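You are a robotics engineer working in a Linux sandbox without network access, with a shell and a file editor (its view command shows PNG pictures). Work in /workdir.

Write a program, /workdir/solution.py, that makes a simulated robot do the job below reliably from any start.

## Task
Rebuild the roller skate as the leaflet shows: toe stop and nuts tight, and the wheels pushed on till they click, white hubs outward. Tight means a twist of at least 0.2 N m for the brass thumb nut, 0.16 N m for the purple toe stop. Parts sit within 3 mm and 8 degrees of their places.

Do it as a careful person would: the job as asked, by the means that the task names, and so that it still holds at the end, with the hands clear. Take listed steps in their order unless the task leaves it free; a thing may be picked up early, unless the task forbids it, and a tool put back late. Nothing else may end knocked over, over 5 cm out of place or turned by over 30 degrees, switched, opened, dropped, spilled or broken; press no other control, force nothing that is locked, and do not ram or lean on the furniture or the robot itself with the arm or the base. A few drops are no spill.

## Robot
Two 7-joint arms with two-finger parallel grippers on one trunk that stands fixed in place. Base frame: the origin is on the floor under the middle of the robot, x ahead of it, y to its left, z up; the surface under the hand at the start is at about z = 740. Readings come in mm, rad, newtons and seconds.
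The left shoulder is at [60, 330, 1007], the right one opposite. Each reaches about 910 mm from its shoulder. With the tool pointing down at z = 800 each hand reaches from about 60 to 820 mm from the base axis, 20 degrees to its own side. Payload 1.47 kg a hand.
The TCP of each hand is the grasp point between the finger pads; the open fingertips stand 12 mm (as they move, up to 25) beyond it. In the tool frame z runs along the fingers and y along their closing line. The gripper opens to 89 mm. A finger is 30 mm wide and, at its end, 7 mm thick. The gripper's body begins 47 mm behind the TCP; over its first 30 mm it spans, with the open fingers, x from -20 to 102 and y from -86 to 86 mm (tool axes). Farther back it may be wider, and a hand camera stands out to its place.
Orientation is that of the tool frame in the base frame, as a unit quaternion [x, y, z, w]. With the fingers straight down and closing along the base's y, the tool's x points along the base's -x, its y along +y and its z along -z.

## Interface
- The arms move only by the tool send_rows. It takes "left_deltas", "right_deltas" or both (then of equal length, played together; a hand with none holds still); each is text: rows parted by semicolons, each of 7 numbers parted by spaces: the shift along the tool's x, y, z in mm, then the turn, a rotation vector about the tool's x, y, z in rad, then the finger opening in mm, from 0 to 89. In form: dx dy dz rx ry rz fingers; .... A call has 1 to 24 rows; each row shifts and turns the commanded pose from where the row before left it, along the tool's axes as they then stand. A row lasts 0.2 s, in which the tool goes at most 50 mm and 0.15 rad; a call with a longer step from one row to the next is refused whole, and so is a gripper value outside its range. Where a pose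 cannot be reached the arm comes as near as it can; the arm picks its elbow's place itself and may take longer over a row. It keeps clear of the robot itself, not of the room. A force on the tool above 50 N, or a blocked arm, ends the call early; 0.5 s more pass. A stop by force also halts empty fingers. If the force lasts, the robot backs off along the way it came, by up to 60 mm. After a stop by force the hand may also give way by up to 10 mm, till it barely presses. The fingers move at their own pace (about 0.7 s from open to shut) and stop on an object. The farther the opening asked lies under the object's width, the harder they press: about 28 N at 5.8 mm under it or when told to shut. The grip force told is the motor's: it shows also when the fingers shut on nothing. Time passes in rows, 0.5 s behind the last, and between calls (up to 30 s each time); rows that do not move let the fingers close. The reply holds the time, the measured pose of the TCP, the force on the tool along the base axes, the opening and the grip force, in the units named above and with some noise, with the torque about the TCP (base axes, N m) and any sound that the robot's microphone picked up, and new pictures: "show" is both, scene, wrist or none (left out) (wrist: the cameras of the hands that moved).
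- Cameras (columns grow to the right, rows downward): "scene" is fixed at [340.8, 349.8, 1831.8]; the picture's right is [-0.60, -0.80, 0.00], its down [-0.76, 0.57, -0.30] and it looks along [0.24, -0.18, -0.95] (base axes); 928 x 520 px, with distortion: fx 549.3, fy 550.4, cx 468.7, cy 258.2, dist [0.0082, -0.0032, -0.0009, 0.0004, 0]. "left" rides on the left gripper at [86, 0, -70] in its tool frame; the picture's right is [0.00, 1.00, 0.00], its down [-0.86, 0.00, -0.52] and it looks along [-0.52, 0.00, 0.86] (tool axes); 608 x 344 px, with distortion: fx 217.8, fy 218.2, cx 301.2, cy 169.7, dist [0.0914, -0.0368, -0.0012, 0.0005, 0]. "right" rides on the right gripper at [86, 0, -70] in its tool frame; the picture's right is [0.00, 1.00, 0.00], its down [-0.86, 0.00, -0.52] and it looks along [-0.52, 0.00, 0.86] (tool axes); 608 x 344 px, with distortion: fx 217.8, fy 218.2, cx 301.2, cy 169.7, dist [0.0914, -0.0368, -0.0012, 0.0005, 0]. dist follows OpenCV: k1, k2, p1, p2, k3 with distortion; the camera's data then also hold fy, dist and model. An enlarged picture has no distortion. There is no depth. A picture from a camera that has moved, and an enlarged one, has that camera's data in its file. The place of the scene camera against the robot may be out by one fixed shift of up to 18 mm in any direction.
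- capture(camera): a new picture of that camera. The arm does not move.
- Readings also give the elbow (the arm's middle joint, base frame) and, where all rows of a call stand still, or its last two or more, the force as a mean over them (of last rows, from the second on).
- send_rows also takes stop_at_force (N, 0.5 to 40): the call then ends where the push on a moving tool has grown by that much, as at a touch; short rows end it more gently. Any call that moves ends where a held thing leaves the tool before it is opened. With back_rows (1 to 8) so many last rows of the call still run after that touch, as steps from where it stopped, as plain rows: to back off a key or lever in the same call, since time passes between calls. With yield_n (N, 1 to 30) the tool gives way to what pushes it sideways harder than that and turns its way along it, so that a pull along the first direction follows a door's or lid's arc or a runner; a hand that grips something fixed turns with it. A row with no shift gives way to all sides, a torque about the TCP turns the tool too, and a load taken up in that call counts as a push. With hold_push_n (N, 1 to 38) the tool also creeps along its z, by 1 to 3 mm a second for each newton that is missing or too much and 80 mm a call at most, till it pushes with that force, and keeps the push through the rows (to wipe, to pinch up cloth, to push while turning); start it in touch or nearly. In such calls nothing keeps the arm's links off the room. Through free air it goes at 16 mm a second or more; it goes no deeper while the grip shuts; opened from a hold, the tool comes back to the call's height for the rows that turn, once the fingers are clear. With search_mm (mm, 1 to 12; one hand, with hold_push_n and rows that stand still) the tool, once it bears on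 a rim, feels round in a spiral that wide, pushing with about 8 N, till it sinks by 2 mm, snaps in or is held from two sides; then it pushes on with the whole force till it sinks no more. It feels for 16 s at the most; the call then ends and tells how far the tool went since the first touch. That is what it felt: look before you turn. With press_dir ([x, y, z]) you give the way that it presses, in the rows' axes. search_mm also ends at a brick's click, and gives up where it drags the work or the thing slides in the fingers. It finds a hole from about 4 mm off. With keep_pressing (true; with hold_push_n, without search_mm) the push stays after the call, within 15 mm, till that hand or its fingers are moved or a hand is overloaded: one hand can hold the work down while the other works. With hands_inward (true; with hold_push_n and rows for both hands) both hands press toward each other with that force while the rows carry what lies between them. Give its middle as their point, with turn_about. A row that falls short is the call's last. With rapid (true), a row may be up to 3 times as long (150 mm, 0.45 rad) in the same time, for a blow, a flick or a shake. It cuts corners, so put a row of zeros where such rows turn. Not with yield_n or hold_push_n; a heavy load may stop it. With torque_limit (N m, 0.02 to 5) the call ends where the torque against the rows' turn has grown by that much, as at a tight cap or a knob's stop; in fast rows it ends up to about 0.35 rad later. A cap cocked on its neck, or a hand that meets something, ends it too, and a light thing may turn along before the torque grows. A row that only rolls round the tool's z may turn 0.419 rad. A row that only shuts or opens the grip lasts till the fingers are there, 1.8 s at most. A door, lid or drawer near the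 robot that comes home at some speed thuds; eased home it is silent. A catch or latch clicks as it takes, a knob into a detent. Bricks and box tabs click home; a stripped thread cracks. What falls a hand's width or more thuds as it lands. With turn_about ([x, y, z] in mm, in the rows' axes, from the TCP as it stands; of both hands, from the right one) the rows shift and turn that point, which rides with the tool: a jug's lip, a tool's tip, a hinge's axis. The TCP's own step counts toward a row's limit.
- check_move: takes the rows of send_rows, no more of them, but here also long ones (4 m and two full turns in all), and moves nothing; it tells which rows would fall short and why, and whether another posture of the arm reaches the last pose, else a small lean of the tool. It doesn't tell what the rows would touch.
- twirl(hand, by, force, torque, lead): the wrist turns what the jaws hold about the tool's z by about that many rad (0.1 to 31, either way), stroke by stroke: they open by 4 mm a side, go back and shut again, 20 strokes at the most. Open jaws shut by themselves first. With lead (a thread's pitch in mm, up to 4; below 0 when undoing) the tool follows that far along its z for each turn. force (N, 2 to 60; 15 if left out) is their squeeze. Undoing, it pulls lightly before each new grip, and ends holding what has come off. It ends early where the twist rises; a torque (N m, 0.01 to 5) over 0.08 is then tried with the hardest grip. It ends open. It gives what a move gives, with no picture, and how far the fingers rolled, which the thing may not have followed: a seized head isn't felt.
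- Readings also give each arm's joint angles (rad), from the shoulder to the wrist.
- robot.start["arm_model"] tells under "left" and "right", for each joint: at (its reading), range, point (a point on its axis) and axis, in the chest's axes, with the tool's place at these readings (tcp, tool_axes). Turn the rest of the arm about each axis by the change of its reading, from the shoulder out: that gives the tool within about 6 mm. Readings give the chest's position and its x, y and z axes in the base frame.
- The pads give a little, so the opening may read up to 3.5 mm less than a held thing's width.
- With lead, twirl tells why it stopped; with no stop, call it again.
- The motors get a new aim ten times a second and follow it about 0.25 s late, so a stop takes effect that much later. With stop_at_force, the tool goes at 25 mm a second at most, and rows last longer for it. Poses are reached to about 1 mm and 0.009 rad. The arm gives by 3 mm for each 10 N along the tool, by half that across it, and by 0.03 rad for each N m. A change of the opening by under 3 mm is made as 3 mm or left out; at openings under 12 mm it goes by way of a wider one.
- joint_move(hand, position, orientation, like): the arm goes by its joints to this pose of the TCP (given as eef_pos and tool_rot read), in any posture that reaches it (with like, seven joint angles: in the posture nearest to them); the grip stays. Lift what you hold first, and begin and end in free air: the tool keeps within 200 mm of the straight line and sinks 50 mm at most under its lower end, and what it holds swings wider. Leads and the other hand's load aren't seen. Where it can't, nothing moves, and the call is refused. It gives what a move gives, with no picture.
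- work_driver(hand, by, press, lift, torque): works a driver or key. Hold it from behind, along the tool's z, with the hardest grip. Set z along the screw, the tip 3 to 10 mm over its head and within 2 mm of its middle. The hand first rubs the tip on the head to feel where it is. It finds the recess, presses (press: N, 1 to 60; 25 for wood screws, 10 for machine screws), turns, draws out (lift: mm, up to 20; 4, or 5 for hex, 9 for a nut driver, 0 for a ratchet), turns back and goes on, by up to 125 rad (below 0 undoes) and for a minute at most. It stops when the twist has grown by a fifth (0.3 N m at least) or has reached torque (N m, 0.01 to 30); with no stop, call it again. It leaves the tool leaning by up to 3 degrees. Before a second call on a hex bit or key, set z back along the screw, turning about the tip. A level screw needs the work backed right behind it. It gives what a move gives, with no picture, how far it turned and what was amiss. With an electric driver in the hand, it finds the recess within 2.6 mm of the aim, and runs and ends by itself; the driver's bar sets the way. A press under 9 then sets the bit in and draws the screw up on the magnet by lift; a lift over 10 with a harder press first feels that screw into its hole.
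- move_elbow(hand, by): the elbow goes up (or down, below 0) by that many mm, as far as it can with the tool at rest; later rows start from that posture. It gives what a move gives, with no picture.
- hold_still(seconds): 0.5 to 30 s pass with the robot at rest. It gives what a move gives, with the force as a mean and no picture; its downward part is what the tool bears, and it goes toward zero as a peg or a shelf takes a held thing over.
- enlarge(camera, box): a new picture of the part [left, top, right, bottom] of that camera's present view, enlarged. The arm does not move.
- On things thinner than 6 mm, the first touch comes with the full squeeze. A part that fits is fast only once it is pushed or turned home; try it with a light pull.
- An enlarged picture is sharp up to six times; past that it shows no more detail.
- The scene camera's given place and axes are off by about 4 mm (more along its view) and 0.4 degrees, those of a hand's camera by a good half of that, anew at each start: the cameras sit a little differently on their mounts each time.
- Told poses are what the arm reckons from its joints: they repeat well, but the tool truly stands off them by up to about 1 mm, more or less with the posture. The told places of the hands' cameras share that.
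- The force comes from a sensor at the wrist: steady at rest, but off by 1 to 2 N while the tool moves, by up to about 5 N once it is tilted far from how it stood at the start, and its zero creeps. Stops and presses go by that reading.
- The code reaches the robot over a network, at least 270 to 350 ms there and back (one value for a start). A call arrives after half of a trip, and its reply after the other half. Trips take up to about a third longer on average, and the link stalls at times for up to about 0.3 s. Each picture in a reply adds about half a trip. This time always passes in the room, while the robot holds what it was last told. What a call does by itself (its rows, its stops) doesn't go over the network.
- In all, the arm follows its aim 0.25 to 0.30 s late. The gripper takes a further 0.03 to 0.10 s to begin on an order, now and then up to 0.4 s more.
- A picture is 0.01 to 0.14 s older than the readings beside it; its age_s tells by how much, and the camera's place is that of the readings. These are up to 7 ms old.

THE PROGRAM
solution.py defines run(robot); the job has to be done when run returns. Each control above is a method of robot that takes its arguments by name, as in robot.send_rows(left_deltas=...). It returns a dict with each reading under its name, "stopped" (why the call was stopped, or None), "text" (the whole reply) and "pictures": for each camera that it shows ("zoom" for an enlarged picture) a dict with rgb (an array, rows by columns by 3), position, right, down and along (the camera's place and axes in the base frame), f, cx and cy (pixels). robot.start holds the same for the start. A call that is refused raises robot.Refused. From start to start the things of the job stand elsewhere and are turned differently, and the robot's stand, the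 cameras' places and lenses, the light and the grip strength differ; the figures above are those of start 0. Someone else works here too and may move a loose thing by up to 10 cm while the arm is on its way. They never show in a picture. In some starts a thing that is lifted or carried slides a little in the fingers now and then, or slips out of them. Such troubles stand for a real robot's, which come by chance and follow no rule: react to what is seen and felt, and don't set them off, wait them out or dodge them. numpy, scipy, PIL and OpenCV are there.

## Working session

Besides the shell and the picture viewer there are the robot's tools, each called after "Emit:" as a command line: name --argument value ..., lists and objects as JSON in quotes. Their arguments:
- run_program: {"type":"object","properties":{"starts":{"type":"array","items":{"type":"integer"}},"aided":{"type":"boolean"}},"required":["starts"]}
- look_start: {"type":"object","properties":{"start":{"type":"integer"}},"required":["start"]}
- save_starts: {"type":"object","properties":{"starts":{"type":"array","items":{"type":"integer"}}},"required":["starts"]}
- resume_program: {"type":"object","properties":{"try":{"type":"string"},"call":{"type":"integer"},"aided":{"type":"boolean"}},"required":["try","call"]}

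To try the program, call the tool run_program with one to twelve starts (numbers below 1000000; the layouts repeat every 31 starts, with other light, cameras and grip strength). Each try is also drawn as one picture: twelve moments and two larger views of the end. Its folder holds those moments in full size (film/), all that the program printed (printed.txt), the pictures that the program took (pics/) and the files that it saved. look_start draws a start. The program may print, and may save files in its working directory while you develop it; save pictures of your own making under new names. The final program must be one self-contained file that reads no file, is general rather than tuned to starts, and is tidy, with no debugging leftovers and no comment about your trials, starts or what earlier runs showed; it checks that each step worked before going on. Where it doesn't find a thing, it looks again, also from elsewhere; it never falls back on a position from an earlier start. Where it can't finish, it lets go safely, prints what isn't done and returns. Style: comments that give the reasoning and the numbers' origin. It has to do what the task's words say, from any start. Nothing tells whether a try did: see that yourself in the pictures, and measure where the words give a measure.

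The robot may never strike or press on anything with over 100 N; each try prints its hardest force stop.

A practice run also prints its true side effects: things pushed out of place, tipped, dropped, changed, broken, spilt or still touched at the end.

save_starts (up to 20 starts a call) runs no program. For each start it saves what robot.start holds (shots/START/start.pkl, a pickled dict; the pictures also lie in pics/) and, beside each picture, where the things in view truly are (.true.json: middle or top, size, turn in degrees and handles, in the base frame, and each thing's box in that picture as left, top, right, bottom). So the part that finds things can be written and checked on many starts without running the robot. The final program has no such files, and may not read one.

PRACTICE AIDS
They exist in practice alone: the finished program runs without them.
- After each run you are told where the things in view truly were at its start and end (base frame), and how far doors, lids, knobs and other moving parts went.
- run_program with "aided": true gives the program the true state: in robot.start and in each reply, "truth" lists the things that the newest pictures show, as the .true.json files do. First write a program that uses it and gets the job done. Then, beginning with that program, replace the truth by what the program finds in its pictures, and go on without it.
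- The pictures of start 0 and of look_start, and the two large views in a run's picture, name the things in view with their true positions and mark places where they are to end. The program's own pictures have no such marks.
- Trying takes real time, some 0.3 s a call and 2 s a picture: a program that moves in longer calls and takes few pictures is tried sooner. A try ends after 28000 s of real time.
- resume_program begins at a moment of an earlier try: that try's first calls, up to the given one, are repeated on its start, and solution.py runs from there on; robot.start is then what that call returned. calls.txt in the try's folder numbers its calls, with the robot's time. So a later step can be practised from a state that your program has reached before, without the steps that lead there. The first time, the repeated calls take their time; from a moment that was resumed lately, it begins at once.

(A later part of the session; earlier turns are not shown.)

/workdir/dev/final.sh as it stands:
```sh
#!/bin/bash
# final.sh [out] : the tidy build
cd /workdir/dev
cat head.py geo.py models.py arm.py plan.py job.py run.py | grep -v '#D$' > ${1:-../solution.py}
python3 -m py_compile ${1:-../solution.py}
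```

Emit:
run_program --starts '[101,102,103,104,105,106,107,112]' --aided true

```text
start 101: the program crashed; ended at 674 s after 299 calls; force stops 0; side effects: none; picture: runs/062_start101/film.png
truly, at the start (base frame, mm): steel washer middle [627.0, 257.0, 760.0], turned -93.0 degrees; orange cushion middle [630.0, 311.0, 756.0], turned -93.0 degrees; blue cushion middle [633.0, 366.0, 755.0], turned -93.0 degrees; steel washer middle [636.0, 421.0, 760.0], turned -93.0 degrees; skate truck middle [533.0, 440.0, 773.0], turned -3.0 degrees; steel washer middle [746.0, 3.0, 760.0], turned -93.0 degrees; orange cushion middle [743.0, -52.0, 756.0], turned -93.0 degrees; blue cushion middle [741.0, -107.0, 755.0], turned -93.0 degrees; steel washer middle [738.0, -162.0, 760.0], turned -93.0 degrees; skate truck middle [634.0, -170.0, 773.0], turned -3.0 degrees; pink wheel middle [522.0, 259.0, 780.0], turned -53.0 degrees; pink wheel middle [526.0, 327.0, 780.0], turned -53.0 degrees; brass thumb nut middle [639.0, 479.0, 755.0], turned -93.0 degrees; pink wheel middle [641.0, 11.0, 780.0], turned -115.0 degrees; pink wheel middle [638.0, -57.0, 780.0], turned -115.0 degrees; brass thumb nut middle [735.0, -220.0, 755.0], turned -93.0 degrees
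truly, at the end (base frame, mm): steel washer middle [760.0, 110.0, 912.0], turned -56.0 degrees; orange cushion middle [760.0, 110.0, 921.0], turned -165.0 degrees; blue cushion middle [761.0, 110.0, 938.0], turned -80.0 degrees; steel washer middle [760.0, 109.0, 946.0], turned -18.0 degrees; skate truck middle [663.0, 111.0, 926.0], turned -180.0 degrees; steel washer middle [676.0, 110.0, 946.0], turned 179.0 degrees; orange cushion middle [675.0, 110.0, 921.0], turned -101.0 degrees; blue cushion middle [676.0, 110.0, 938.0], turned -137.0 degrees; steel washer middle [675.0, 110.0, 912.0], turned -21.0 degrees; skate truck middle [773.0, 111.0, 926.0], turned -1.0 degrees; pink wheel middle [522.0, 259.0, 780.0], turned -108.0 degrees; pink wheel middle [526.0, 327.0, 780.0], turned -100.0 degrees; brass thumb nut middle [760.0, 110.0, 963.0], turned 0.0 degrees; pink wheel middle [641.0, 11.0, 780.0], turned 179.0 degrees; pink wheel middle [638.0, -57.0, 780.0], turned -3.0 degrees; brass thumb nut middle [735.0, -220.0, 755.0], turned -93.0 degrees
Traceback (most recent call last):
  File "solution.py", line 2083, in run
    job.fill(slot)
    ~~~~~~~~^^^^^^
  File "solution.py", line 1918, in fill
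    self.attempt(slot)
    ~~~~~~~~~~~~^^^^^^
  File "solution.py", line 1896, in attempt
    print(f'== {slot.name}: {plan.arm.name} cost {plan.cost:.2f} from {part.T[:3, 3]} z {(plan.pick @ plan.grip.T)[:3, 2]} -> {(self.seat(slot) @ plan.place @ plan.grip.T)[:3, 2]} arc {math.degrees(plan.arc):.0f}')  #D
                                                                       ~~~~~~^^^^^^^
TypeError: 'NoneType' object is not subscriptable

start 102: the program ran to its end; ended at 266 s after 153 calls; force stops 0; side effects: none; picture: runs/062_start102/film.png
truly, at the start (base frame, mm): steel washer middle [661.0, 350.0, 760.0], turned -82.0 degrees; orange cushion middle [653.0, 404.0, 756.0], turned -82.0 degrees; blue cushion middle [646.0, 459.0, 755.0], turned -82.0 degrees; steel washer middle [638.0, 513.0, 760.0], turned -82.0 degrees; skate truck middle [533.0, 512.0, 773.0], turned 8.0 degrees; steel washer middle [746.0, -113.0, 760.0], turned -101.0 degrees; orange cushion middle [735.0, -167.0, 756.0], turned -101.0 degrees; blue cushion middle [725.0, -221.0, 755.0], turned -101.0 degrees; steel washer middle [714.0, -275.0, 760.0], turned -101.0 degrees; skate truck middle [610.0, -268.0, 773.0], turned -11.0 degrees; pink wheel middle [557.0, 332.0, 780.0], turned -59.0 degrees; pink wheel middle [548.0, 400.0, 780.0], turned -59.0 degrees; brass thumb nut middle [630.0, 571.0, 755.0], turned -82.0 degrees; pink wheel middle [643.0, -90.0, 780.0], turned -124.0 degrees; pink wheel middle [630.0, -157.0, 780.0], turned -124.0 degrees; brass thumb nut middle [703.0, -332.0, 755.0], turned -101.0 degrees
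truly, at the end (base frame, mm): steel washer middle [661.0, 350.0, 760.0], turned -82.0 degrees; orange cushion middle [653.0, 404.0, 756.0], turned -82.0 degrees; blue cushion middle [646.0, 459.0, 755.0], turned -82.0 degrees; steel washer middle [638.0, 513.0, 760.0], turned -82.0 degrees; skate truck middle [533.0, 512.0, 773.0], turned 8.0 degrees; steel washer middle [746.0, -113.0, 760.0], turned -101.0 degrees; orange cushion middle [735.0, -167.0, 756.0], turned -101.0 degrees; blue cushion middle [725.0, -221.0, 755.0], turned -101.0 degrees; steel washer middle [714.0, -275.0, 760.0], turned -101.0 degrees; skate truck middle [610.0, -268.0, 773.0], turned -11.0 degrees; pink wheel middle [557.0, 332.0, 780.0], turned -59.0 degrees; pink wheel middle [548.0, 400.0, 780.0], turned -59.0 degrees; brass thumb nut middle [630.0, 571.0, 755.0], turned -82.0 degrees; pink wheel middle [643.0, -90.0, 780.0], turned -124.0 degrees; pink wheel middle [630.0, -157.0, 780.0], turned -124.0 degrees; brass thumb nut middle [703.0, -332.0, 755.0], turned -101.0 degrees
NOTE inject trouble the toe stop slipped out of the fingers
DEFEAT a toe stop is not to be found
Not done: toe stop not fitted; lower rear steel washer not fitted; lower front steel washer not fitted; rear orange cushion not fitted; front orange cushion not fitted; rear truck not fitted; front truck not fitted; rear blue cushion not fitted; front blue cushion not fitted; upper rear steel washer not fitted; upper front steel washer not fitted; rear brass thumb nut not fitted; front brass thumb nut not fitted; rear left wheel not fitted; rear right wheel not fitted; front right wheel not fitted; front left wheel not fitted.

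start 103: the program crashed; ended at 169 s after 87 calls; force stops 0; side effects: none; picture: runs/062_start103/film.png
truly, at the start (base frame, mm): steel washer middle [669.0, 278.0, 760.0], turned -103.0 degrees; orange cushion middle [682.0, 332.0, 756.0], turned -103.0 degrees; blue cushion middle [694.0, 386.0, 755.0], turned -103.0 degrees; steel washer middle [706.0, 439.0, 760.0], turned -103.0 degrees; skate truck middle [608.0, 475.0, 773.0], turned -13.0 degrees; steel washer middle [740.0, -112.0, 760.0], turned -80.0 degrees; orange cushion middle [750.0, -166.0, 756.0], turned -80.0 degrees; blue cushion middle [760.0, -220.0, 755.0], turned -80.0 degrees; steel washer middle [769.0, -274.0, 760.0], turned -80.0 degrees; skate truck middle [669.0, -305.0, 773.0], turned 10.0 degrees; pink wheel middle [566.0, 299.0, 780.0], turned -80.0 degrees; pink wheel middle [581.0, 365.0, 780.0], turned -80.0 degrees; brass thumb nut middle [719.0, 496.0, 755.0], turned -103.0 degrees; pink wheel middle [637.0, -127.0, 780.0], turned -103.0 degrees; pink wheel middle [648.0, -194.0, 780.0], turned -103.0 degrees; brass thumb nut middle [779.0, -332.0, 755.0], turned -80.0 degrees
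truly, at the end (base frame, mm): steel washer middle [669.0, 278.0, 760.0], turned -103.0 degrees; orange cushion middle [682.0, 332.0, 756.0], turned -103.0 degrees; blue cushion middle [694.0, 386.0, 755.0], turned -103.0 degrees; steel washer middle [706.0, 439.0, 760.0], turned -103.0 degrees; skate truck middle [608.0, 475.0, 773.0], turned -13.0 degrees; steel washer middle [740.0, -112.0, 760.0], turned -80.0 degrees; orange cushion middle [750.0, -166.0, 756.0], turned -80.0 degrees; blue cushion middle [760.0, -220.0, 755.0], turned -80.0 degrees; steel washer middle [769.0, -274.0, 760.0], turned -80.0 degrees; skate truck middle [669.0, -305.0, 773.0], turned 10.0 degrees; pink wheel middle [566.0, 299.0, 780.0], turned -80.0 degrees; pink wheel middle [581.0, 365.0, 780.0], turned -80.0 degrees; brass thumb nut middle [719.0, 496.0, 755.0], turned -103.0 degrees; pink wheel middle [637.0, -127.0, 780.0], turned -103.0 degrees; pink wheel middle [648.0, -194.0, 780.0], turned -103.0 degrees; brass thumb nut middle [779.0, -332.0, 755.0], turned -80.0 degrees
Traceback (most recent call last):
  File "solution.py", line 2083, in run
    job.fill(slot)
    ~~~~~~~~^^^^^^
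  File "solution.py", line 1918, in fill
    self.attempt(slot)
    ~~~~~~~~~~~~^^^^^^
  File "solution.py", line 1896, in attempt
    print(f'== {slot.name}: {plan.arm.name} cost {plan.cost:.2f} from {part.T[:3, 3]} z {(plan.pick @ plan.grip.T)[:3, 2]} -> {(self.seat(slot) @ plan.place @ plan.grip.T)[:3, 2]} arc {math.degrees(plan.arc):.0f}')  #D
                                                                       ~~~~~~^^^^^^^
TypeError: 'NoneType' object is not subscriptable

start 104: the program crashed; ended at 146 s after 82 calls; force stops 0; side effects: none; picture: runs/062_start104/film.png
truly, at the start (base frame, mm): steel washer middle [694.0, 231.0, 760.0], turned -94.0 degrees; orange cushion middle [698.0, 285.0, 756.0], turned -94.0 degrees; blue cushion middle [702.0, 340.0, 755.0], turned -94.0 degrees; steel washer middle [705.0, 395.0, 760.0], turned -94.0 degrees; skate truck middle [603.0, 415.0, 773.0], turned -4.0 degrees; steel washer middle [693.0, -113.0, 760.0], turned -90.0 degrees; orange cushion middle [693.0, -168.0, 756.0], turned -90.0 degrees; blue cushion middle [694.0, -223.0, 755.0], turned -90.0 degrees; steel washer middle [694.0, -278.0, 760.0], turned -90.0 degrees; skate truck middle [590.0, -292.0, 773.0], turned 0.0 degrees; pink wheel middle [589.0, 235.0, 780.0], turned -71.0 degrees; pink wheel middle [594.0, 303.0, 780.0], turned -72.0 degrees; brass thumb nut middle [709.0, 453.0, 755.0], turned -94.0 degrees; pink wheel middle [588.0, -111.0, 780.0], turned -112.0 degrees; pink wheel middle [588.0, -179.0, 780.0], turned -112.0 degrees; brass thumb nut middle [694.0, -336.0, 755.0], turned -90.0 degrees
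truly, at the end (base frame, mm): steel washer middle [694.0, 231.0, 760.0], turned -94.0 degrees; orange cushion middle [698.0, 285.0, 756.0], turned -94.0 degrees; blue cushion middle [702.0, 340.0, 755.0], turned -94.0 degrees; steel washer middle [705.0, 395.0, 760.0], turned -94.0 degrees; skate truck middle [603.0, 415.0, 773.0], turned -4.0 degrees; steel washer middle [693.0, -113.0, 760.0], turned -90.0 degrees; orange cushion middle [693.0, -168.0, 756.0], turned -90.0 degrees; blue cushion middle [694.0, -223.0, 755.0], turned -90.0 degrees; steel washer middle [694.0, -278.0, 760.0], turned -90.0 degrees; skate truck middle [590.0, -292.0, 773.0], turned 0.0 degrees; pink wheel middle [589.0, 235.0, 780.0], turned -71.0 degrees; pink wheel middle [594.0, 303.0, 780.0], turned -72.0 degrees; brass thumb nut middle [709.0, 453.0, 755.0], turned -94.0 degrees; pink wheel middle [588.0, -111.0, 780.0], turned -112.0 degrees; pink wheel middle [588.0, -179.0, 780.0], turned -112.0 degrees; brass thumb nut middle [694.0, -336.0, 755.0], turned -90.0 degrees
Traceback (most recent call last):
  File "solution.py", line 2083, in run
    job.fill(slot)
    ~~~~~~~~^^^^^^
  File "solution.py", line 1918, in fill
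    self.attempt(slot)
    ~~~~~~~~~~~~^^^^^^
  File "solution.py", line 1896, in attempt
    print(f'== {slot.name}: {plan.arm.name} cost {plan.cost:.2f} from {part.T[:3, 3]} z {(plan.pick @ plan.grip.T)[:3, 2]} -> {(self.seat(slot) @ plan.place @ plan.grip.T)[:3, 2]} arc {math.degrees(plan.arc):.0f}')  #D
                                                                       ~~~~~~^^^^^^^
TypeError: 'NoneType' object is not subscriptable

start 105: the program ran to its end; ended at 699 s after 285 calls; force stops 0; side effects: none; picture: runs/062_start105/film.png
truly, at the start (base frame, mm): steel washer middle [643.0, 185.0, 760.0], turned -100.0 degrees; orange cushion middle [652.0, 240.0, 756.0], turned -100.0 degrees; blue cushion middle [662.0, 294.0, 755.0], turned -100.0 degrees; steel washer middle [671.0, 348.0, 760.0], turned -100.0 degrees; skate truck middle [571.0, 379.0, 773.0], turned -10.0 degrees; steel washer middle [797.0, -55.0, 760.0], turned -93.0 degrees; orange cushion middle [793.0, -109.0, 756.0], turned -93.0 degrees; blue cushion middle [790.0, -164.0, 755.0], turned -93.0 degrees; steel washer middle [787.0, -219.0, 760.0], turned -93.0 degrees; skate truck middle [683.0, -226.0, 773.0], turned -3.0 degrees; pink wheel middle [539.0, 200.0, 780.0], turned -30.0 degrees; pink wheel middle [550.0, 267.0, 780.0], turned -30.0 degrees; brass thumb nut middle [681.0, 405.0, 755.0], turned -100.0 degrees; pink wheel middle [692.0, -46.0, 780.0], turned -116.0 degrees; pink wheel middle [688.0, -113.0, 780.0], turned -116.0 degrees; brass thumb nut middle [784.0, -277.0, 755.0], turned -93.0 degrees
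truly, at the end (base frame, mm): steel washer middle [643.0, 185.0, 761.0], turned -100.0 degrees; orange cushion middle [759.0, 110.0, 921.0], turned -59.0 degrees; blue cushion middle [761.0, 110.0, 938.0], turned -80.0 degrees; steel washer middle [759.0, 110.0, 912.0], turned -69.0 degrees; skate truck middle [663.0, 110.0, 926.0], turned 179.0 degrees; steel washer middle [677.0, 110.0, 912.0], turned -69.0 degrees; orange cushion middle [676.0, 111.0, 921.0], turned -135.0 degrees; blue cushion middle [951.0, -129.0, 745.0], turned -6.0 degrees; steel washer middle [787.0, -219.0, 761.0], turned -93.0 degrees; skate truck middle [772.0, 110.0, 926.0], turned 0.0 degrees; pink wheel middle [539.0, 200.0, 780.0], turned 179.0 degrees; pink wheel middle [550.0, 267.0, 780.0], turned 177.0 degrees; brass thumb nut middle [681.0, 405.0, 755.0], turned -100.0 degrees; pink wheel middle [692.0, -46.0, 780.0], turned -134.0 degrees; pink wheel middle [688.0, -113.0, 780.0], turned -121.0 degrees; brass thumb nut middle [784.0, -277.0, 755.0], turned -93.0 degrees
NOTE dropped front blue cushion [14. -4.  0.]
DEFEAT a blue cushion lies where the fingers cannot get at it
Not done: front blue cushion not fitted; upper rear steel washer not fitted; upper front steel washer not fitted; rear brass thumb nut not fitted; front brass thumb nut not fitted; rear left wheel not fitted; rear right wheel not fitted; front right wheel not fitted; front left wheel not fitted.

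start 106: the program crashed; ended at 168 s after 85 calls; force stops 0; side effects: none; picture: runs/062_start106/film.png
truly, at the start (base frame, mm): steel washer middle [695.0, 264.0, 760.0], turned -95.0 degrees; orange cushion middle [700.0, 319.0, 756.0], turned -95.0 degrees; blue cushion middle [705.0, 374.0, 755.0], turned -95.0 degrees; steel washer middle [709.0, 428.0, 760.0], turned -95.0 degrees; skate truck middle [607.0, 450.0, 773.0], turned -5.0 degrees; steel washer middle [749.0, -12.0, 760.0], turned -85.0 degrees; orange cushion middle [754.0, -67.0, 756.0], turned -85.0 degrees; blue cushion middle [759.0, -121.0, 755.0], turned -85.0 degrees; steel washer middle [763.0, -176.0, 760.0], turned -85.0 degrees; skate truck middle [661.0, -199.0, 773.0], turned 5.0 degrees; pink wheel middle [590.0, 270.0, 780.0], turned -72.0 degrees; pink wheel middle [596.0, 337.0, 780.0], turned -72.0 degrees; brass thumb nut middle [714.0, 486.0, 755.0], turned -95.0 degrees; pink wheel middle [644.0, -18.0, 780.0], turned -107.0 degrees; pink wheel middle [650.0, -86.0, 780.0], turned -107.0 degrees; brass thumb nut middle [769.0, -234.0, 755.0], turned -85.0 degrees
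truly, at the end (base frame, mm): steel washer middle [695.0, 264.0, 760.0], turned -95.0 degrees; orange cushion middle [700.0, 319.0, 756.0], turned -95.0 degrees; blue cushion middle [705.0, 374.0, 755.0], turned -95.0 degrees; steel washer middle [709.0, 428.0, 760.0], turned -95.0 degrees; skate truck middle [607.0, 450.0, 773.0], turned -5.0 degrees; steel washer middle [749.0, -12.0, 760.0], turned -85.0 degrees; orange cushion middle [754.0, -67.0, 756.0], turned -85.0 degrees; blue cushion middle [759.0, -121.0, 755.0], turned -85.0 degrees; steel washer middle [763.0, -176.0, 760.0], turned -85.0 degrees; skate truck middle [661.0, -199.0, 773.0], turned 5.0 degrees; pink wheel middle [590.0, 270.0, 780.0], turned -72.0 degrees; pink wheel middle [596.0, 337.0, 780.0], turned -72.0 degrees; brass thumb nut middle [714.0, 486.0, 755.0], turned -95.0 degrees; pink wheel middle [644.0, -18.0, 780.0], turned -107.0 degrees; pink wheel middle [650.0, -86.0, 780.0], turned -107.0 degrees; brass thumb nut middle [769.0, -234.0, 755.0], turned -85.0 degrees
Traceback (most recent call last):
  File "solution.py", line 2083, in run
    job.fill(slot)
    ~~~~~~~~^^^^^^
  File "solution.py", line 1918, in fill
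    self.attempt(slot)
    ~~~~~~~~~~~~^^^^^^
  File "solution.py", line 1896, in attempt
    print(f'== {slot.name}: {plan.arm.name} cost {plan.cost:.2f} from {part.T[:3, 3]} z {(plan.pick @ plan.grip.T)[:3, 2]} -> {(self.seat(slot) @ plan.place @ plan.grip.T)[:3, 2]} arc {math.degrees(plan.arc):.0f}')  #D
                                                                       ~~~~~~^^^^^^^
TypeError: 'NoneType' object is not subscriptable

start 107: the program crashed; ended at 1127 s after 497 calls; force stops 0; side effects: none; picture: runs/062_start107/film.png
truly, at the start (base frame, mm): steel washer middle [705.0, 254.0, 760.0], turned -85.0 degrees; orange cushion middle [699.0, 309.0, 756.0], turned -85.0 degrees; blue cushion middle [694.0, 364.0, 755.0], turned -85.0 degrees; steel washer middle [689.0, 419.0, 760.0], turned -85.0 degrees; skate truck middle [584.0, 422.0, 773.0], turned 5.0 degrees; steel washer middle [731.0, -48.0, 760.0], turned -81.0 degrees; orange cushion middle [740.0, -102.0, 756.0], turned -81.0 degrees; blue cushion middle [749.0, -157.0, 755.0], turned -81.0 degrees; steel washer middle [758.0, -211.0, 760.0], turned -81.0 degrees; skate truck middle [658.0, -241.0, 773.0], turned 9.0 degrees; pink wheel middle [600.0, 241.0, 780.0], turned -62.0 degrees; pink wheel middle [594.0, 309.0, 780.0], turned -62.0 degrees; brass thumb nut middle [683.0, 476.0, 755.0], turned -85.0 degrees; pink wheel middle [627.0, -62.0, 780.0], turned -103.0 degrees; pink wheel middle [638.0, -129.0, 780.0], turned -103.0 degrees; brass thumb nut middle [768.0, -268.0, 755.0], turned -81.0 degrees
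truly, at the end (base frame, mm): steel washer middle [759.0, 110.0, 912.0], turned -53.0 degrees; orange cushion middle [759.0, 110.0, 921.0], turned -161.0 degrees; blue cushion middle [760.0, 110.0, 938.0], turned -22.0 degrees; steel washer middle [760.0, 110.0, 946.0], turned -16.0 degrees; skate truck middle [773.0, 110.0, 926.0], turned -1.0 degrees; steel washer middle [676.0, 110.0, 946.0], turned -29.0 degrees; orange cushion middle [677.0, 111.0, 921.0], turned -21.0 degrees; blue cushion middle [675.0, 110.0, 938.0], turned 78.0 degrees; steel washer middle [676.0, 111.0, 912.0], turned -10.0 degrees; skate truck middle [663.0, 111.0, 926.0], turned -179.0 degrees; pink wheel middle [600.0, 241.0, 780.0], turned -172.0 degrees; pink wheel middle [594.0, 309.0, 780.0], turned -170.0 degrees; brass thumb nut middle [760.0, 110.0, 963.0], turned 6.0 degrees; pink wheel middle [627.0, -62.0, 780.0], turned 6.0 degrees; pink wheel middle [639.0, -130.0, 780.0], turned 144.0 degrees; brass thumb nut middle [768.0, -268.0, 755.0], turned -81.0 degrees
front truck: the truck slipped out of the fingers; trying again
front truck: the truck slipped out of the fingers; trying again
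NOTE dropped front blue cushion [-9. -8.  0.]
== turn over blue cushion: left cost 8.47 w 24.7 z [ 0.81 -0.3  -0.5 ]  
NOTE dropped upper front steel washer [  1. -17.   0.]
== turn: drag steel washer left 4.4 [656.69  17.01 744.63] [-70.   0.   0.] [ 0.56  0.13 -0.82]
Traceback (most recent call last):
  File "solution.py", line 2083, in run
    job.fill(slot)
    ~~~~~~~~^^^^^^
  File "solution.py", line 1918, in fill
    self.attempt(slot)
    ~~~~~~~~~~~~^^^^^^
  File "solution.py", line 1896, in attempt
    print(f'== {slot.name}: {plan.arm.name} cost {plan.cost:.2f} from {part.T[:3, 3]} z {(plan.pick @ plan.grip.T)[:3, 2]} -> {(self.seat(slot) @ plan.place @ plan.grip.T)[:3, 2]} arc {math.degrees(plan.arc):.0f}')  #D
                                                                       ~~~~~~^^^^^^^
TypeError: 'NoneType' object is not subscriptable

start 112: the program ran to its end; ended at 986 s after 464 calls; force stops 0; side effects: none; picture: runs/062_start112/film.png
truly, at the start (base frame, mm): steel washer middle [660.0, -270.0, 760.0], turned -135.0 degrees; orange cushion middle [700.0, -231.0, 756.0], turned -135.0 degrees; blue cushion middle [739.0, -192.0, 755.0], turned -135.0 degrees; steel washer middle [778.0, -154.0, 760.0], turned -135.0 degrees; skate truck middle [714.0, -71.0, 773.0], turned -45.0 degrees; steel washer middle [399.0, -513.0, 760.0], turned -116.0 degrees; orange cushion middle [375.0, -563.0, 756.0], turned -116.0 degrees; blue cushion middle [352.0, -612.0, 755.0], turned -116.0 degrees; steel washer middle [328.0, -662.0, 760.0], turned -116.0 degrees; skate truck middle [229.0, -629.0, 773.0], turned -26.0 degrees; pink wheel middle [584.0, -197.0, 780.0], turned -113.0 degrees; pink wheel middle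 [633.0, -149.0, 780.0], turned -113.0 degrees; brass thumb nut middle [819.0, -113.0, 755.0], turned -135.0 degrees; pink wheel middle [306.0, -465.0, 780.0], turned 174.0 degrees; pink wheel middle [276.0, -527.0, 780.0], turned 174.0 degrees; brass thumb nut middle [303.0, -714.0, 755.0], turned -116.0 degrees
truly, at the end (base frame, mm): steel washer middle [556.0, -400.0, 912.0], turned -165.0 degrees; orange cushion middle [615.0, -459.0, 921.0], turned 174.0 degrees; blue cushion middle [616.0, -460.0, 938.0], turned -144.0 degrees; steel washer middle [615.0, -459.0, 912.0], turned 155.0 degrees; skate truck middle [624.0, -468.0, 926.0], turned -45.0 degrees; steel washer middle [544.0, -386.0, 950.0], turned -80.0 degrees; orange cushion middle [557.0, -400.0, 921.0], turned -103.0 degrees; blue cushion middle [556.0, -399.0, 938.0], turned -65.0 degrees; steel washer middle [615.0, -459.0, 946.0], turned 163.0 degrees; skate truck middle [547.0, -391.0, 926.0], turned 136.0 degrees; pink wheel middle [584.0, -197.0, 780.0], turned 157.0 degrees; pink wheel middle [633.0, -149.0, 780.0], turned 163.0 degrees; brass thumb nut middle [819.0, -113.0, 755.0], turned -135.0 degrees; pink wheel middle [305.0, -465.0, 780.0], turned -26.0 degrees; pink wheel middle [276.0, -526.0, 780.0], turned 155.0 degrees; brass thumb nut middle [303.0, -714.0, 755.0], turned -116.0 degrees
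NOTE dropped upper front steel washer [-11.  12.   0.]
DEFEAT a steel washer is not to be found
Not done: upper front steel washer not fitted; rear brass thumb nut not fitted; front brass thumb nut not fitted; rear left wheel not fitted; rear right wheel not fitted; front right wheel not fitted; front left wheel not fitted.
```

```bash
cd /workdir/dev; sed -i 's/from {part.T\[:3, 3\]} z {(plan.pick @ plan.grip.T)/from {plan.pick[:3, 3]} z {(plan.pick @ plan.grip.T)/' job.py; grep -n "== {slot.name}" job.py | cut -c1-150; ./final.sh; cat ../runs/062_start102/log.txt | cut -c1-200 | sed -n 15,110p
```

```text
819:            print(f'== {slot.name}: {plan.arm.name} cost {plan.cost:.2f} from {plan.pick[:3, 3]} z {(plan.pick @ plan.grip.T)[:3, 2]} -> {(self.se
35.0 r swing<overlook<find_board p[ 612.7 -271.8 1046.1] F[-0.1  0.6  0.6] M[-0.08  0.02 -0.04] g44.0 q0.1 -0.1 0.0 2.0 0.0 0.7 -0.0
37.2 r fingers<overlook<find_board p[ 613.1 -270.2 1045.3] F[-0.2  0.4  0.4] M[-0.04  0.   -0.03] g88.7 q0.1 -0.1 0.0 2.0 0.0 0.7 0.0
board -1 0.72 [ 726.37 -221.61  750.57] [ -0.     0.   -11.13]
  hub 1.0 0.39 [225. 211. 178.] [235.  79. 107.]
  hub 1.0 0.23 [254. 248. 230.] [236. 121. 130.]
41.6 r swing<park<use p[ 471.7 -412.6 1110.1] F[-0.3  0.3  0.5] M[-0.03  0.   -0.02] g88.7 q-0.2 -0.6 -0.0 2.3 -0.0 0.9 0.0
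44.4 l swing<overlook<sightings p[ 494.6   78.6 1045.2] F[-0.2 -0.2 -0.1] M[ 0.01 -0.05  0.05] g88.7 q0.5 -0.2 0.0 2.2 0.0 0.7 -0.0
  wide toe stop [535.37  54.21 755.  ] [[518.0, 65.0, 756.0]]
  stray 0.85 [518.38  64.63 756.78] [-0.   -0.01  1.  ]
50.6 l move<measure<sightings p[ 347.6  160.3 1046.3] F[ 0.1  0.1 -0.1] M[-0.01 -0.02  0.01] g88.7 q0.5 -0.9 0.0 2.7 0.0 0.9 -0.0
  two looks 0.84 [518.46  64.72 757.19] [ 0. -0.  1.] leaning 0.85 [518.56  64.62 757.16] [ 0.01 -0.01  1.  ]
  air 1.6
  room 0.0 True
CHECKPOINT 26
57.5 l swing<take<inject p[ 523.    60.3 1046.3] F[-0.7  0.3 -0.2] M[-0.04 -0.11  0.01] g88.7 q0.5 0.1 -0.0 1.8 0.0 1.1 -0.2
60.0 l move<take<inject p[522.3  60.9 844.8] F[-0.1  0.3  0. ] M[-0.04 -0.02  0.  ] g58.0 q0.5 0.3 0.0 2.1 0.1 0.6 -0.2
  pick toe stop 0.78 (array([517.48,  65.79, 755.4 ]), array([-0.91,  1.04, -0.19]), array([ 0.,  0., -0.]))
64.3 l move<take<inject p[521.8  62.  778.6] F[-0.1  0.3 -0.1] M[-0.03 -0.03  0.01] g58.0 q0.5 0.4 0.0 2.2 0.1 0.4 -0.2
66.3 l fingers<take<inject p[522.   62.  778.9] F[-0.1  0.2 -0.1] M[-0.03 -0.04  0.02] g38.1 q0.5 0.4 0.0 2.2 0.1 0.4 -0.2
69.3 l move<carry<slide_on p[ 539.9   70.4 1017.2] F[-0.7  0.1 -0.3] M[ 0.   -0.11  0.02] g0.0 q0.5 0.1 0.0 1.8 0.0 1.1 0.2 heard: thud, thud stopped in row 12 (left hand): the held thing left the too
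NOTE inject trouble the toe stop slipped out of the fingers
CHECKPOINT 32
71.3 l move<rise<use p[ 524.9   78.2 1044.2] F[0. 0. 0.] M[ 0.   -0.01  0.01] g0.0 q0.5 0.1 0.0 1.8 0.0 1.2 0.2
72.9 l swing<overlook<in_place p[ 616.9  346.8 1044.7] F[0.  0.1 0.4] M[-0.02  0.01  0.  ] g0.0 q0.2 -0.1 -0.2 2.0 -0.0 0.7 0.0
74.7 l fingers<overlook<in_place p[ 616.9  347.1 1044.9] F[-0.2 -0.1  0.1] M[-0.01 -0.04  0.01] g88.7 q0.2 -0.1 -0.2 2.0 -0.0 0.7 0.0
  stock steel washer 0.73 [663.62 349.87 761.58] [-0.54 -0.59  1.12]
76.9 l swing<overlook<in_place p[ 609.5  397.4 1044.8] F[-0.1 -0.2 -0.1] M[ 0.   -0.03  0.01] g88.7 q-0.1 -0.1 -0.0 2.1 -0.0 0.7 0.0
  stock orange cushion 0.81 [655.88 404.32 757.08] [-0.48 -0.42  0.3 ]
78.6 l swing<overlook<in_place p[ 602.   447.9 1044.9] F[-0.1 -0.3  0. ] M[ 0.   -0.03  0.02] g88.7 q-0.1 -0.1 -0.1 2.0 -0.0 0.7 0.0
  stock blue cushion 0.83 [648.13 458.78 756.58] [-0.39 -0.23  0.69]
80.4 l swing<overlook<in_place p[ 595.8  498.7 1045.4] F[ 0.  -0.3 -0.2] M[ 0.03 -0.02  0.01] g88.7 q-0.2 -0.0 -0.1 2.0 -0.0 0.7 0.0
  stock steel washer 0.75 [640.38 513.23 761.58] [-0.17  0.11  1.19]
83.0 l swing<overlook<in_place p[ 589.   551.4 1045.9] F[ 0.  -0.2 -0.4] M[ 0.01 -0.02 -0.01] g88.7 q-0.2 0.0 -0.2 2.0 -0.0 0.7 0.0
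  stock brass thumb nut 0.81 [632.22 570.65 756.58] [-0.27 -0.26  0.99]
85.8 l swing<overlook<in_place p[ 480.   491.6 1045.5] F[-0.1  0.  -0.2] M[-0.02 -0.02 -0.02] g88.7 q-0.4 -0.4 -0.0 2.4 -0.0 0.7 0.0
  stock truck 0.63 [522.72 509.62 778.28] [-0.51  0.38  0.7 ]
88.5 l swing<overlook<in_place p[ 513.1  331.8 1046.1] F[ 0.   0.  -0.1] M[-0.01 -0.03  0.  ] g88.7 q-0.0 -0.4 0.0 2.4 0.0 0.7 0.0
  stock wheel 0.65 [560.09 332.11 781.08] [-0.82 -0.36 -1.36]
91.0 l swing<overlook<in_place p[ 504.8  391.1 1045.6] F[ 0.1  0.1 -0.1] M[-0.02  0.   -0.01] g88.7 q-0.1 -0.4 -0.0 2.4 -0.0 0.7 0.0
  stock wheel 0.67 [550.51 399.44 781.08] [-0.39 -0.54 -0.64]
93.1 l swing<park<use p[ 435.6  517.2 1109.7] F[ 0.1 -0.4 -0.2] M[0.04 0.01 0.01] g88.7 q-0.5 -0.6 -0.0 2.3 -0.0 0.9 0.0
95.8 r swing<overlook<in_place p[ 684.2 -135.1 1045.6] F[-0.2  0.4  0.2] M[-0.06 -0.01 -0.02] g88.7 q0.3 0.3 0.0 1.6 0.0 0.8 0.0
  stock steel washer 0.72 [ 747.61 -113.68  761.07] [-0.27  0.03  1.29]
97.5 r swing<overlook<in_place p[ 692.4 -178.6 1045. ] F[-0.1  0.8  0.6] M[-0.11  0.03 -0.05] g88.7 q0.3 0.3 -0.0 1.7 0.0 0.8 -0.0
  stock orange cushion 0.81 [ 736.99 -167.65  756.57] [0.02 0.02 0.62]
99.3 r swing<overlook<in_place p[ 681.7 -230.9 1045.3] F[0.1 0.3 0.4] M[-0.05  0.04 -0.01] g88.7 q0.2 0.2 -0.1 1.7 0.0 0.8 -0.0
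  stock blue cushion 0.83 [ 726.37 -221.61  756.07] [ 0.13 -0.    0.83]
101.8 r swing<overlook<in_place p[ 671.  -278.9 1045.2] F[-0.2  0.5  0.6] M[-0.08  0.01 -0.02] g88.7 q0.2 0.1 -0.1 1.8 0.0 0.7 -0.0
  stock steel washer 0.78 [ 715.75 -275.58  761.07] [ 0.13 -0.12  1.18]
103.6 r swing<overlook<in_place p[ 659.5 -332.3 1045. ] F[-0.3  0.3  0.2] M[-0.05 -0.02 -0.02] g88.7 q0.1 0.1 -0.1 1.9 0.0 0.7 -0.0
  stock brass thumb nut 0.78 [ 704.56 -332.49  756.07] [ 0.22 -0.2   1.35]
106.3 r swing<overlook<in_place p[ 553.7 -271.7 1045.5] F[-0.2  0.4  0.6] M[-0.05  0.01 -0.01] g88.7 q0.1 -0.3 -0.0 2.2 -0.0 0.7 0.0
  stock truck 0.81 [ 598.45 -265.75  777.77] [-0.09 -0.18  0.7 ]
109.0 r swing<overlook<in_place p[ 603.2 -109.2 1045.5] F[-0.2  0.4  0.4] M[-0.06 -0.01 -0.03] g88.7 q0.3 0.0 0.1 1.9 -0.0 0.7 0.0
  stock wheel 0.67 [645.16 -90.47 780.57] [ 0.09  0.13 -1.43]
110.8 r swing<overlook<in_place p[ 588.2 -171.9 1045.4] F[0.2 1.1 0.7] M[-0.16  0.07 -0.06] g88.7 q0.2 -0.1 0.1 2.1 0.0 0.7 -0.0
  stock wheel 0.66 [ 632.03 -157.19  780.57] [ 0.08  0.22 -1.56]
113.7 r swing<park<use p[ 473.1 -411.7 1109.5] F[-0.1  0.6  0.8] M[-0.06  0.04 -0.02] g88.7 q-0.2 -0.6 -0.0 2.3 -0.0 0.9 -0.0
116.6 l swing<overlook<sightings p[ 491.1   94.7 1046. ] F[-0.3 -0.2  0. ] M[ 0.03 -0.06  0.04] g88.7 q0.5 -0.3 0.0 2.3 0.0 0.7 -0.0
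  wide toe stop [532.84  71.66 755.  ] [[660.0, 25.0, 756.0]]
  stray 0.77 [655.16  27.93 758.82] [-0.83  0.05  0.56]
123.3 l move<measure<sightings p[ 711.   -67.5 1045.2] F[-0.1 -0.3  0. ] M[ 0.04 -0.02  0.04] g88.7 q0.5 0.8 0.0 0.9 -0.1 1.0 0.1
  two looks 0.33 [656.08  27.58 756.19] [ 1.  0. -0.] leaning 0.8 [655.82  27.68 756.81] [-0.83  0.05  0.56]
  air -7.6
  room -7.6 True
129.7 l move<sightings<<genexpr> p[ 491.1   93.6 1045.4] F[ 0.1 -0.3 -0.1] M[ 0.04 -0.02  0.04] g88.7 q0.5 -0.3 0.0 2.3 0.0 0.7 -0.0
130.9 l swing<overlook<sightings p[ 509.4   42.9 1045. ] F[ 0.1  0.  -0.3] M[-0.02 -0.04  0.01] g88.7 q0.5 -0.1 0.1 2.1 0.0 0.7 -0.0
  wide toe stop [549.1  18.8 755. ] [[658.0, 27.0, 756.0]]
  stray 0.82 [655.33  27.73 757.84] [-0.83  0.05  0.56]
136.7 l move<measure<sightings p[ 712.4  -64.2 1045.7] F[ 0.  -0.1  0.1] M[ 0.03 -0.04  0.03] g88.7 q0.5 0.8 0.0 0.9 0.0 1.0 -0.0
  two looks 0.31 [656.01  27.43 756.67] [ 1. -0. -0.] leaning 0.82 [655.61  27.7  756.77] [-0.83  0.05  0.56]
  air -7.6
  room -7.6 True
142.7 l move<sightings<<genexpr> p[ 508.8   43.1 1045.5] F[ 0.  -0.2  0. ] M[ 0.04 -0.02  0.04] g88.7 q0.5 -0.1 0.0 2.1 0.0 0.7 -0.0
144.9 l swing<overlook<sightings p[ 503.7  212.2 1045.5] F[ 0.  -0.3 -0.1] M[ 0.03 -0.02  0.03] g88.7 q0.3 -0.4 0.0 2.4 -0.0 0.7 0.0
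  wide toe stop [549.1 201.8 755. ] []
148.0 l swing<overlook<sightings p[ 673.5  124.7 1046.1] F[-0.1 -0.3 -0.3] M[ 0.03 -0.07  0.04] g88.7 q0.3 0.2 0.0 1.7 -0.0 0.8 0.0
  wide toe stop [719.1  109.81 902.43] [[608.0, 110.0, 932.0], [639.0, 110.0, 916.0], [719.0, 110.0, 916.0], [799.0, 110.0, 916.0]]
  stray 0.35 [673.55  87.58 918.66] [-0.99  0.    0.16]
155.4 l move<measure<sightings p[ 554.9  -30.4 1045.1] F[ 0.  -0.3 -0.2] M[ 0.02 -0.04  0.03] g88.7 q0.5 0.1 0.1 1.8 -0.2 0.8 0.5
  two looks 0.19 [677.35  88.32 910.59] [ 1. -0. -0.] leaning 0.23 [669.44  85.89 909.48] [-0.99  0.01  0.16]
  air 151.8
  room -6.6 False
160.6 l move<sightings<<genexpr> p[ 674.1  124.5 1044.9] F[-0.1 -0.2 -0.5] M[ 0.01 -0.06  0.03] g88.7 q0.3 0.2 0.0 1.7 -0.0 0.8 0.0
163.7 l swing<overlook<sightings p[ 654.    58.9 1045.5] F[-0.1 -0.1 -0.3] M[ 0.01 -0.06  0.03] g88.7 q0.4 0.3 0.0 1.6 -0.0 0.8 0.0
  wide toe stop [739.1   18.81 755.  ] [[658.0, 26.0, 756.0]]
  stray 0.8 [656.01  28.12 757.4 ] [-0.83  0.05  0.56]
169.6 l move<measure<sightings p[ 483.7  118.8 1045.9] F[ 0.   0.  -0.2] M[ 0.   -0.03  0.02] g88.7 q0.4 -0.3 0.0 2.3 0.0 0.7 0.0
  two looks 0.24 [660.95  23.99 760.35] [ 1. -0.  0.] leaning 0.74 [655.84  27.9  757.17] [-0.83  0.05  0.56]
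  air -7.2
  room -7.2 True
175.3 l move<sightings<<genexpr> p[ 653.3   57.1 1045.3] F[ 0.1 -0.3 -0.5] M[ 0.03 -0.04  0.04] g88.7 q0.4 0.3 0.0 1.6 -0.0 0.8 0.0
177.3 l swing<park<use p[ 435.1  517.7 1110.1] F[ 0.5 -0.5 -0.3] M[0.05 0.04 0.05] g88.7 q-0.4 -0.6 -0.0 2.3 -0.0 0.9 0.0
179.0 r swing<overlook<sightings p[ 507.6 -177.5 1044.7] F[-0.3  0.6  0.6] M[-0.07  0.02 -0.03] g88.7 q0.3 -0.3 0.0 2.3 0.0 0.7 -0.0
  wide toe stop [ 549.1 -164.2  755. ] []
181.1 r swing<park<use p[ 471.9 -412.3 1110.2] F[0.  0.3 1.1] M[-0.02  0.08 -0.02] g88.7 q-0.2 -0.6 -0.0 2.3 0.0 0.9 -0.0
```

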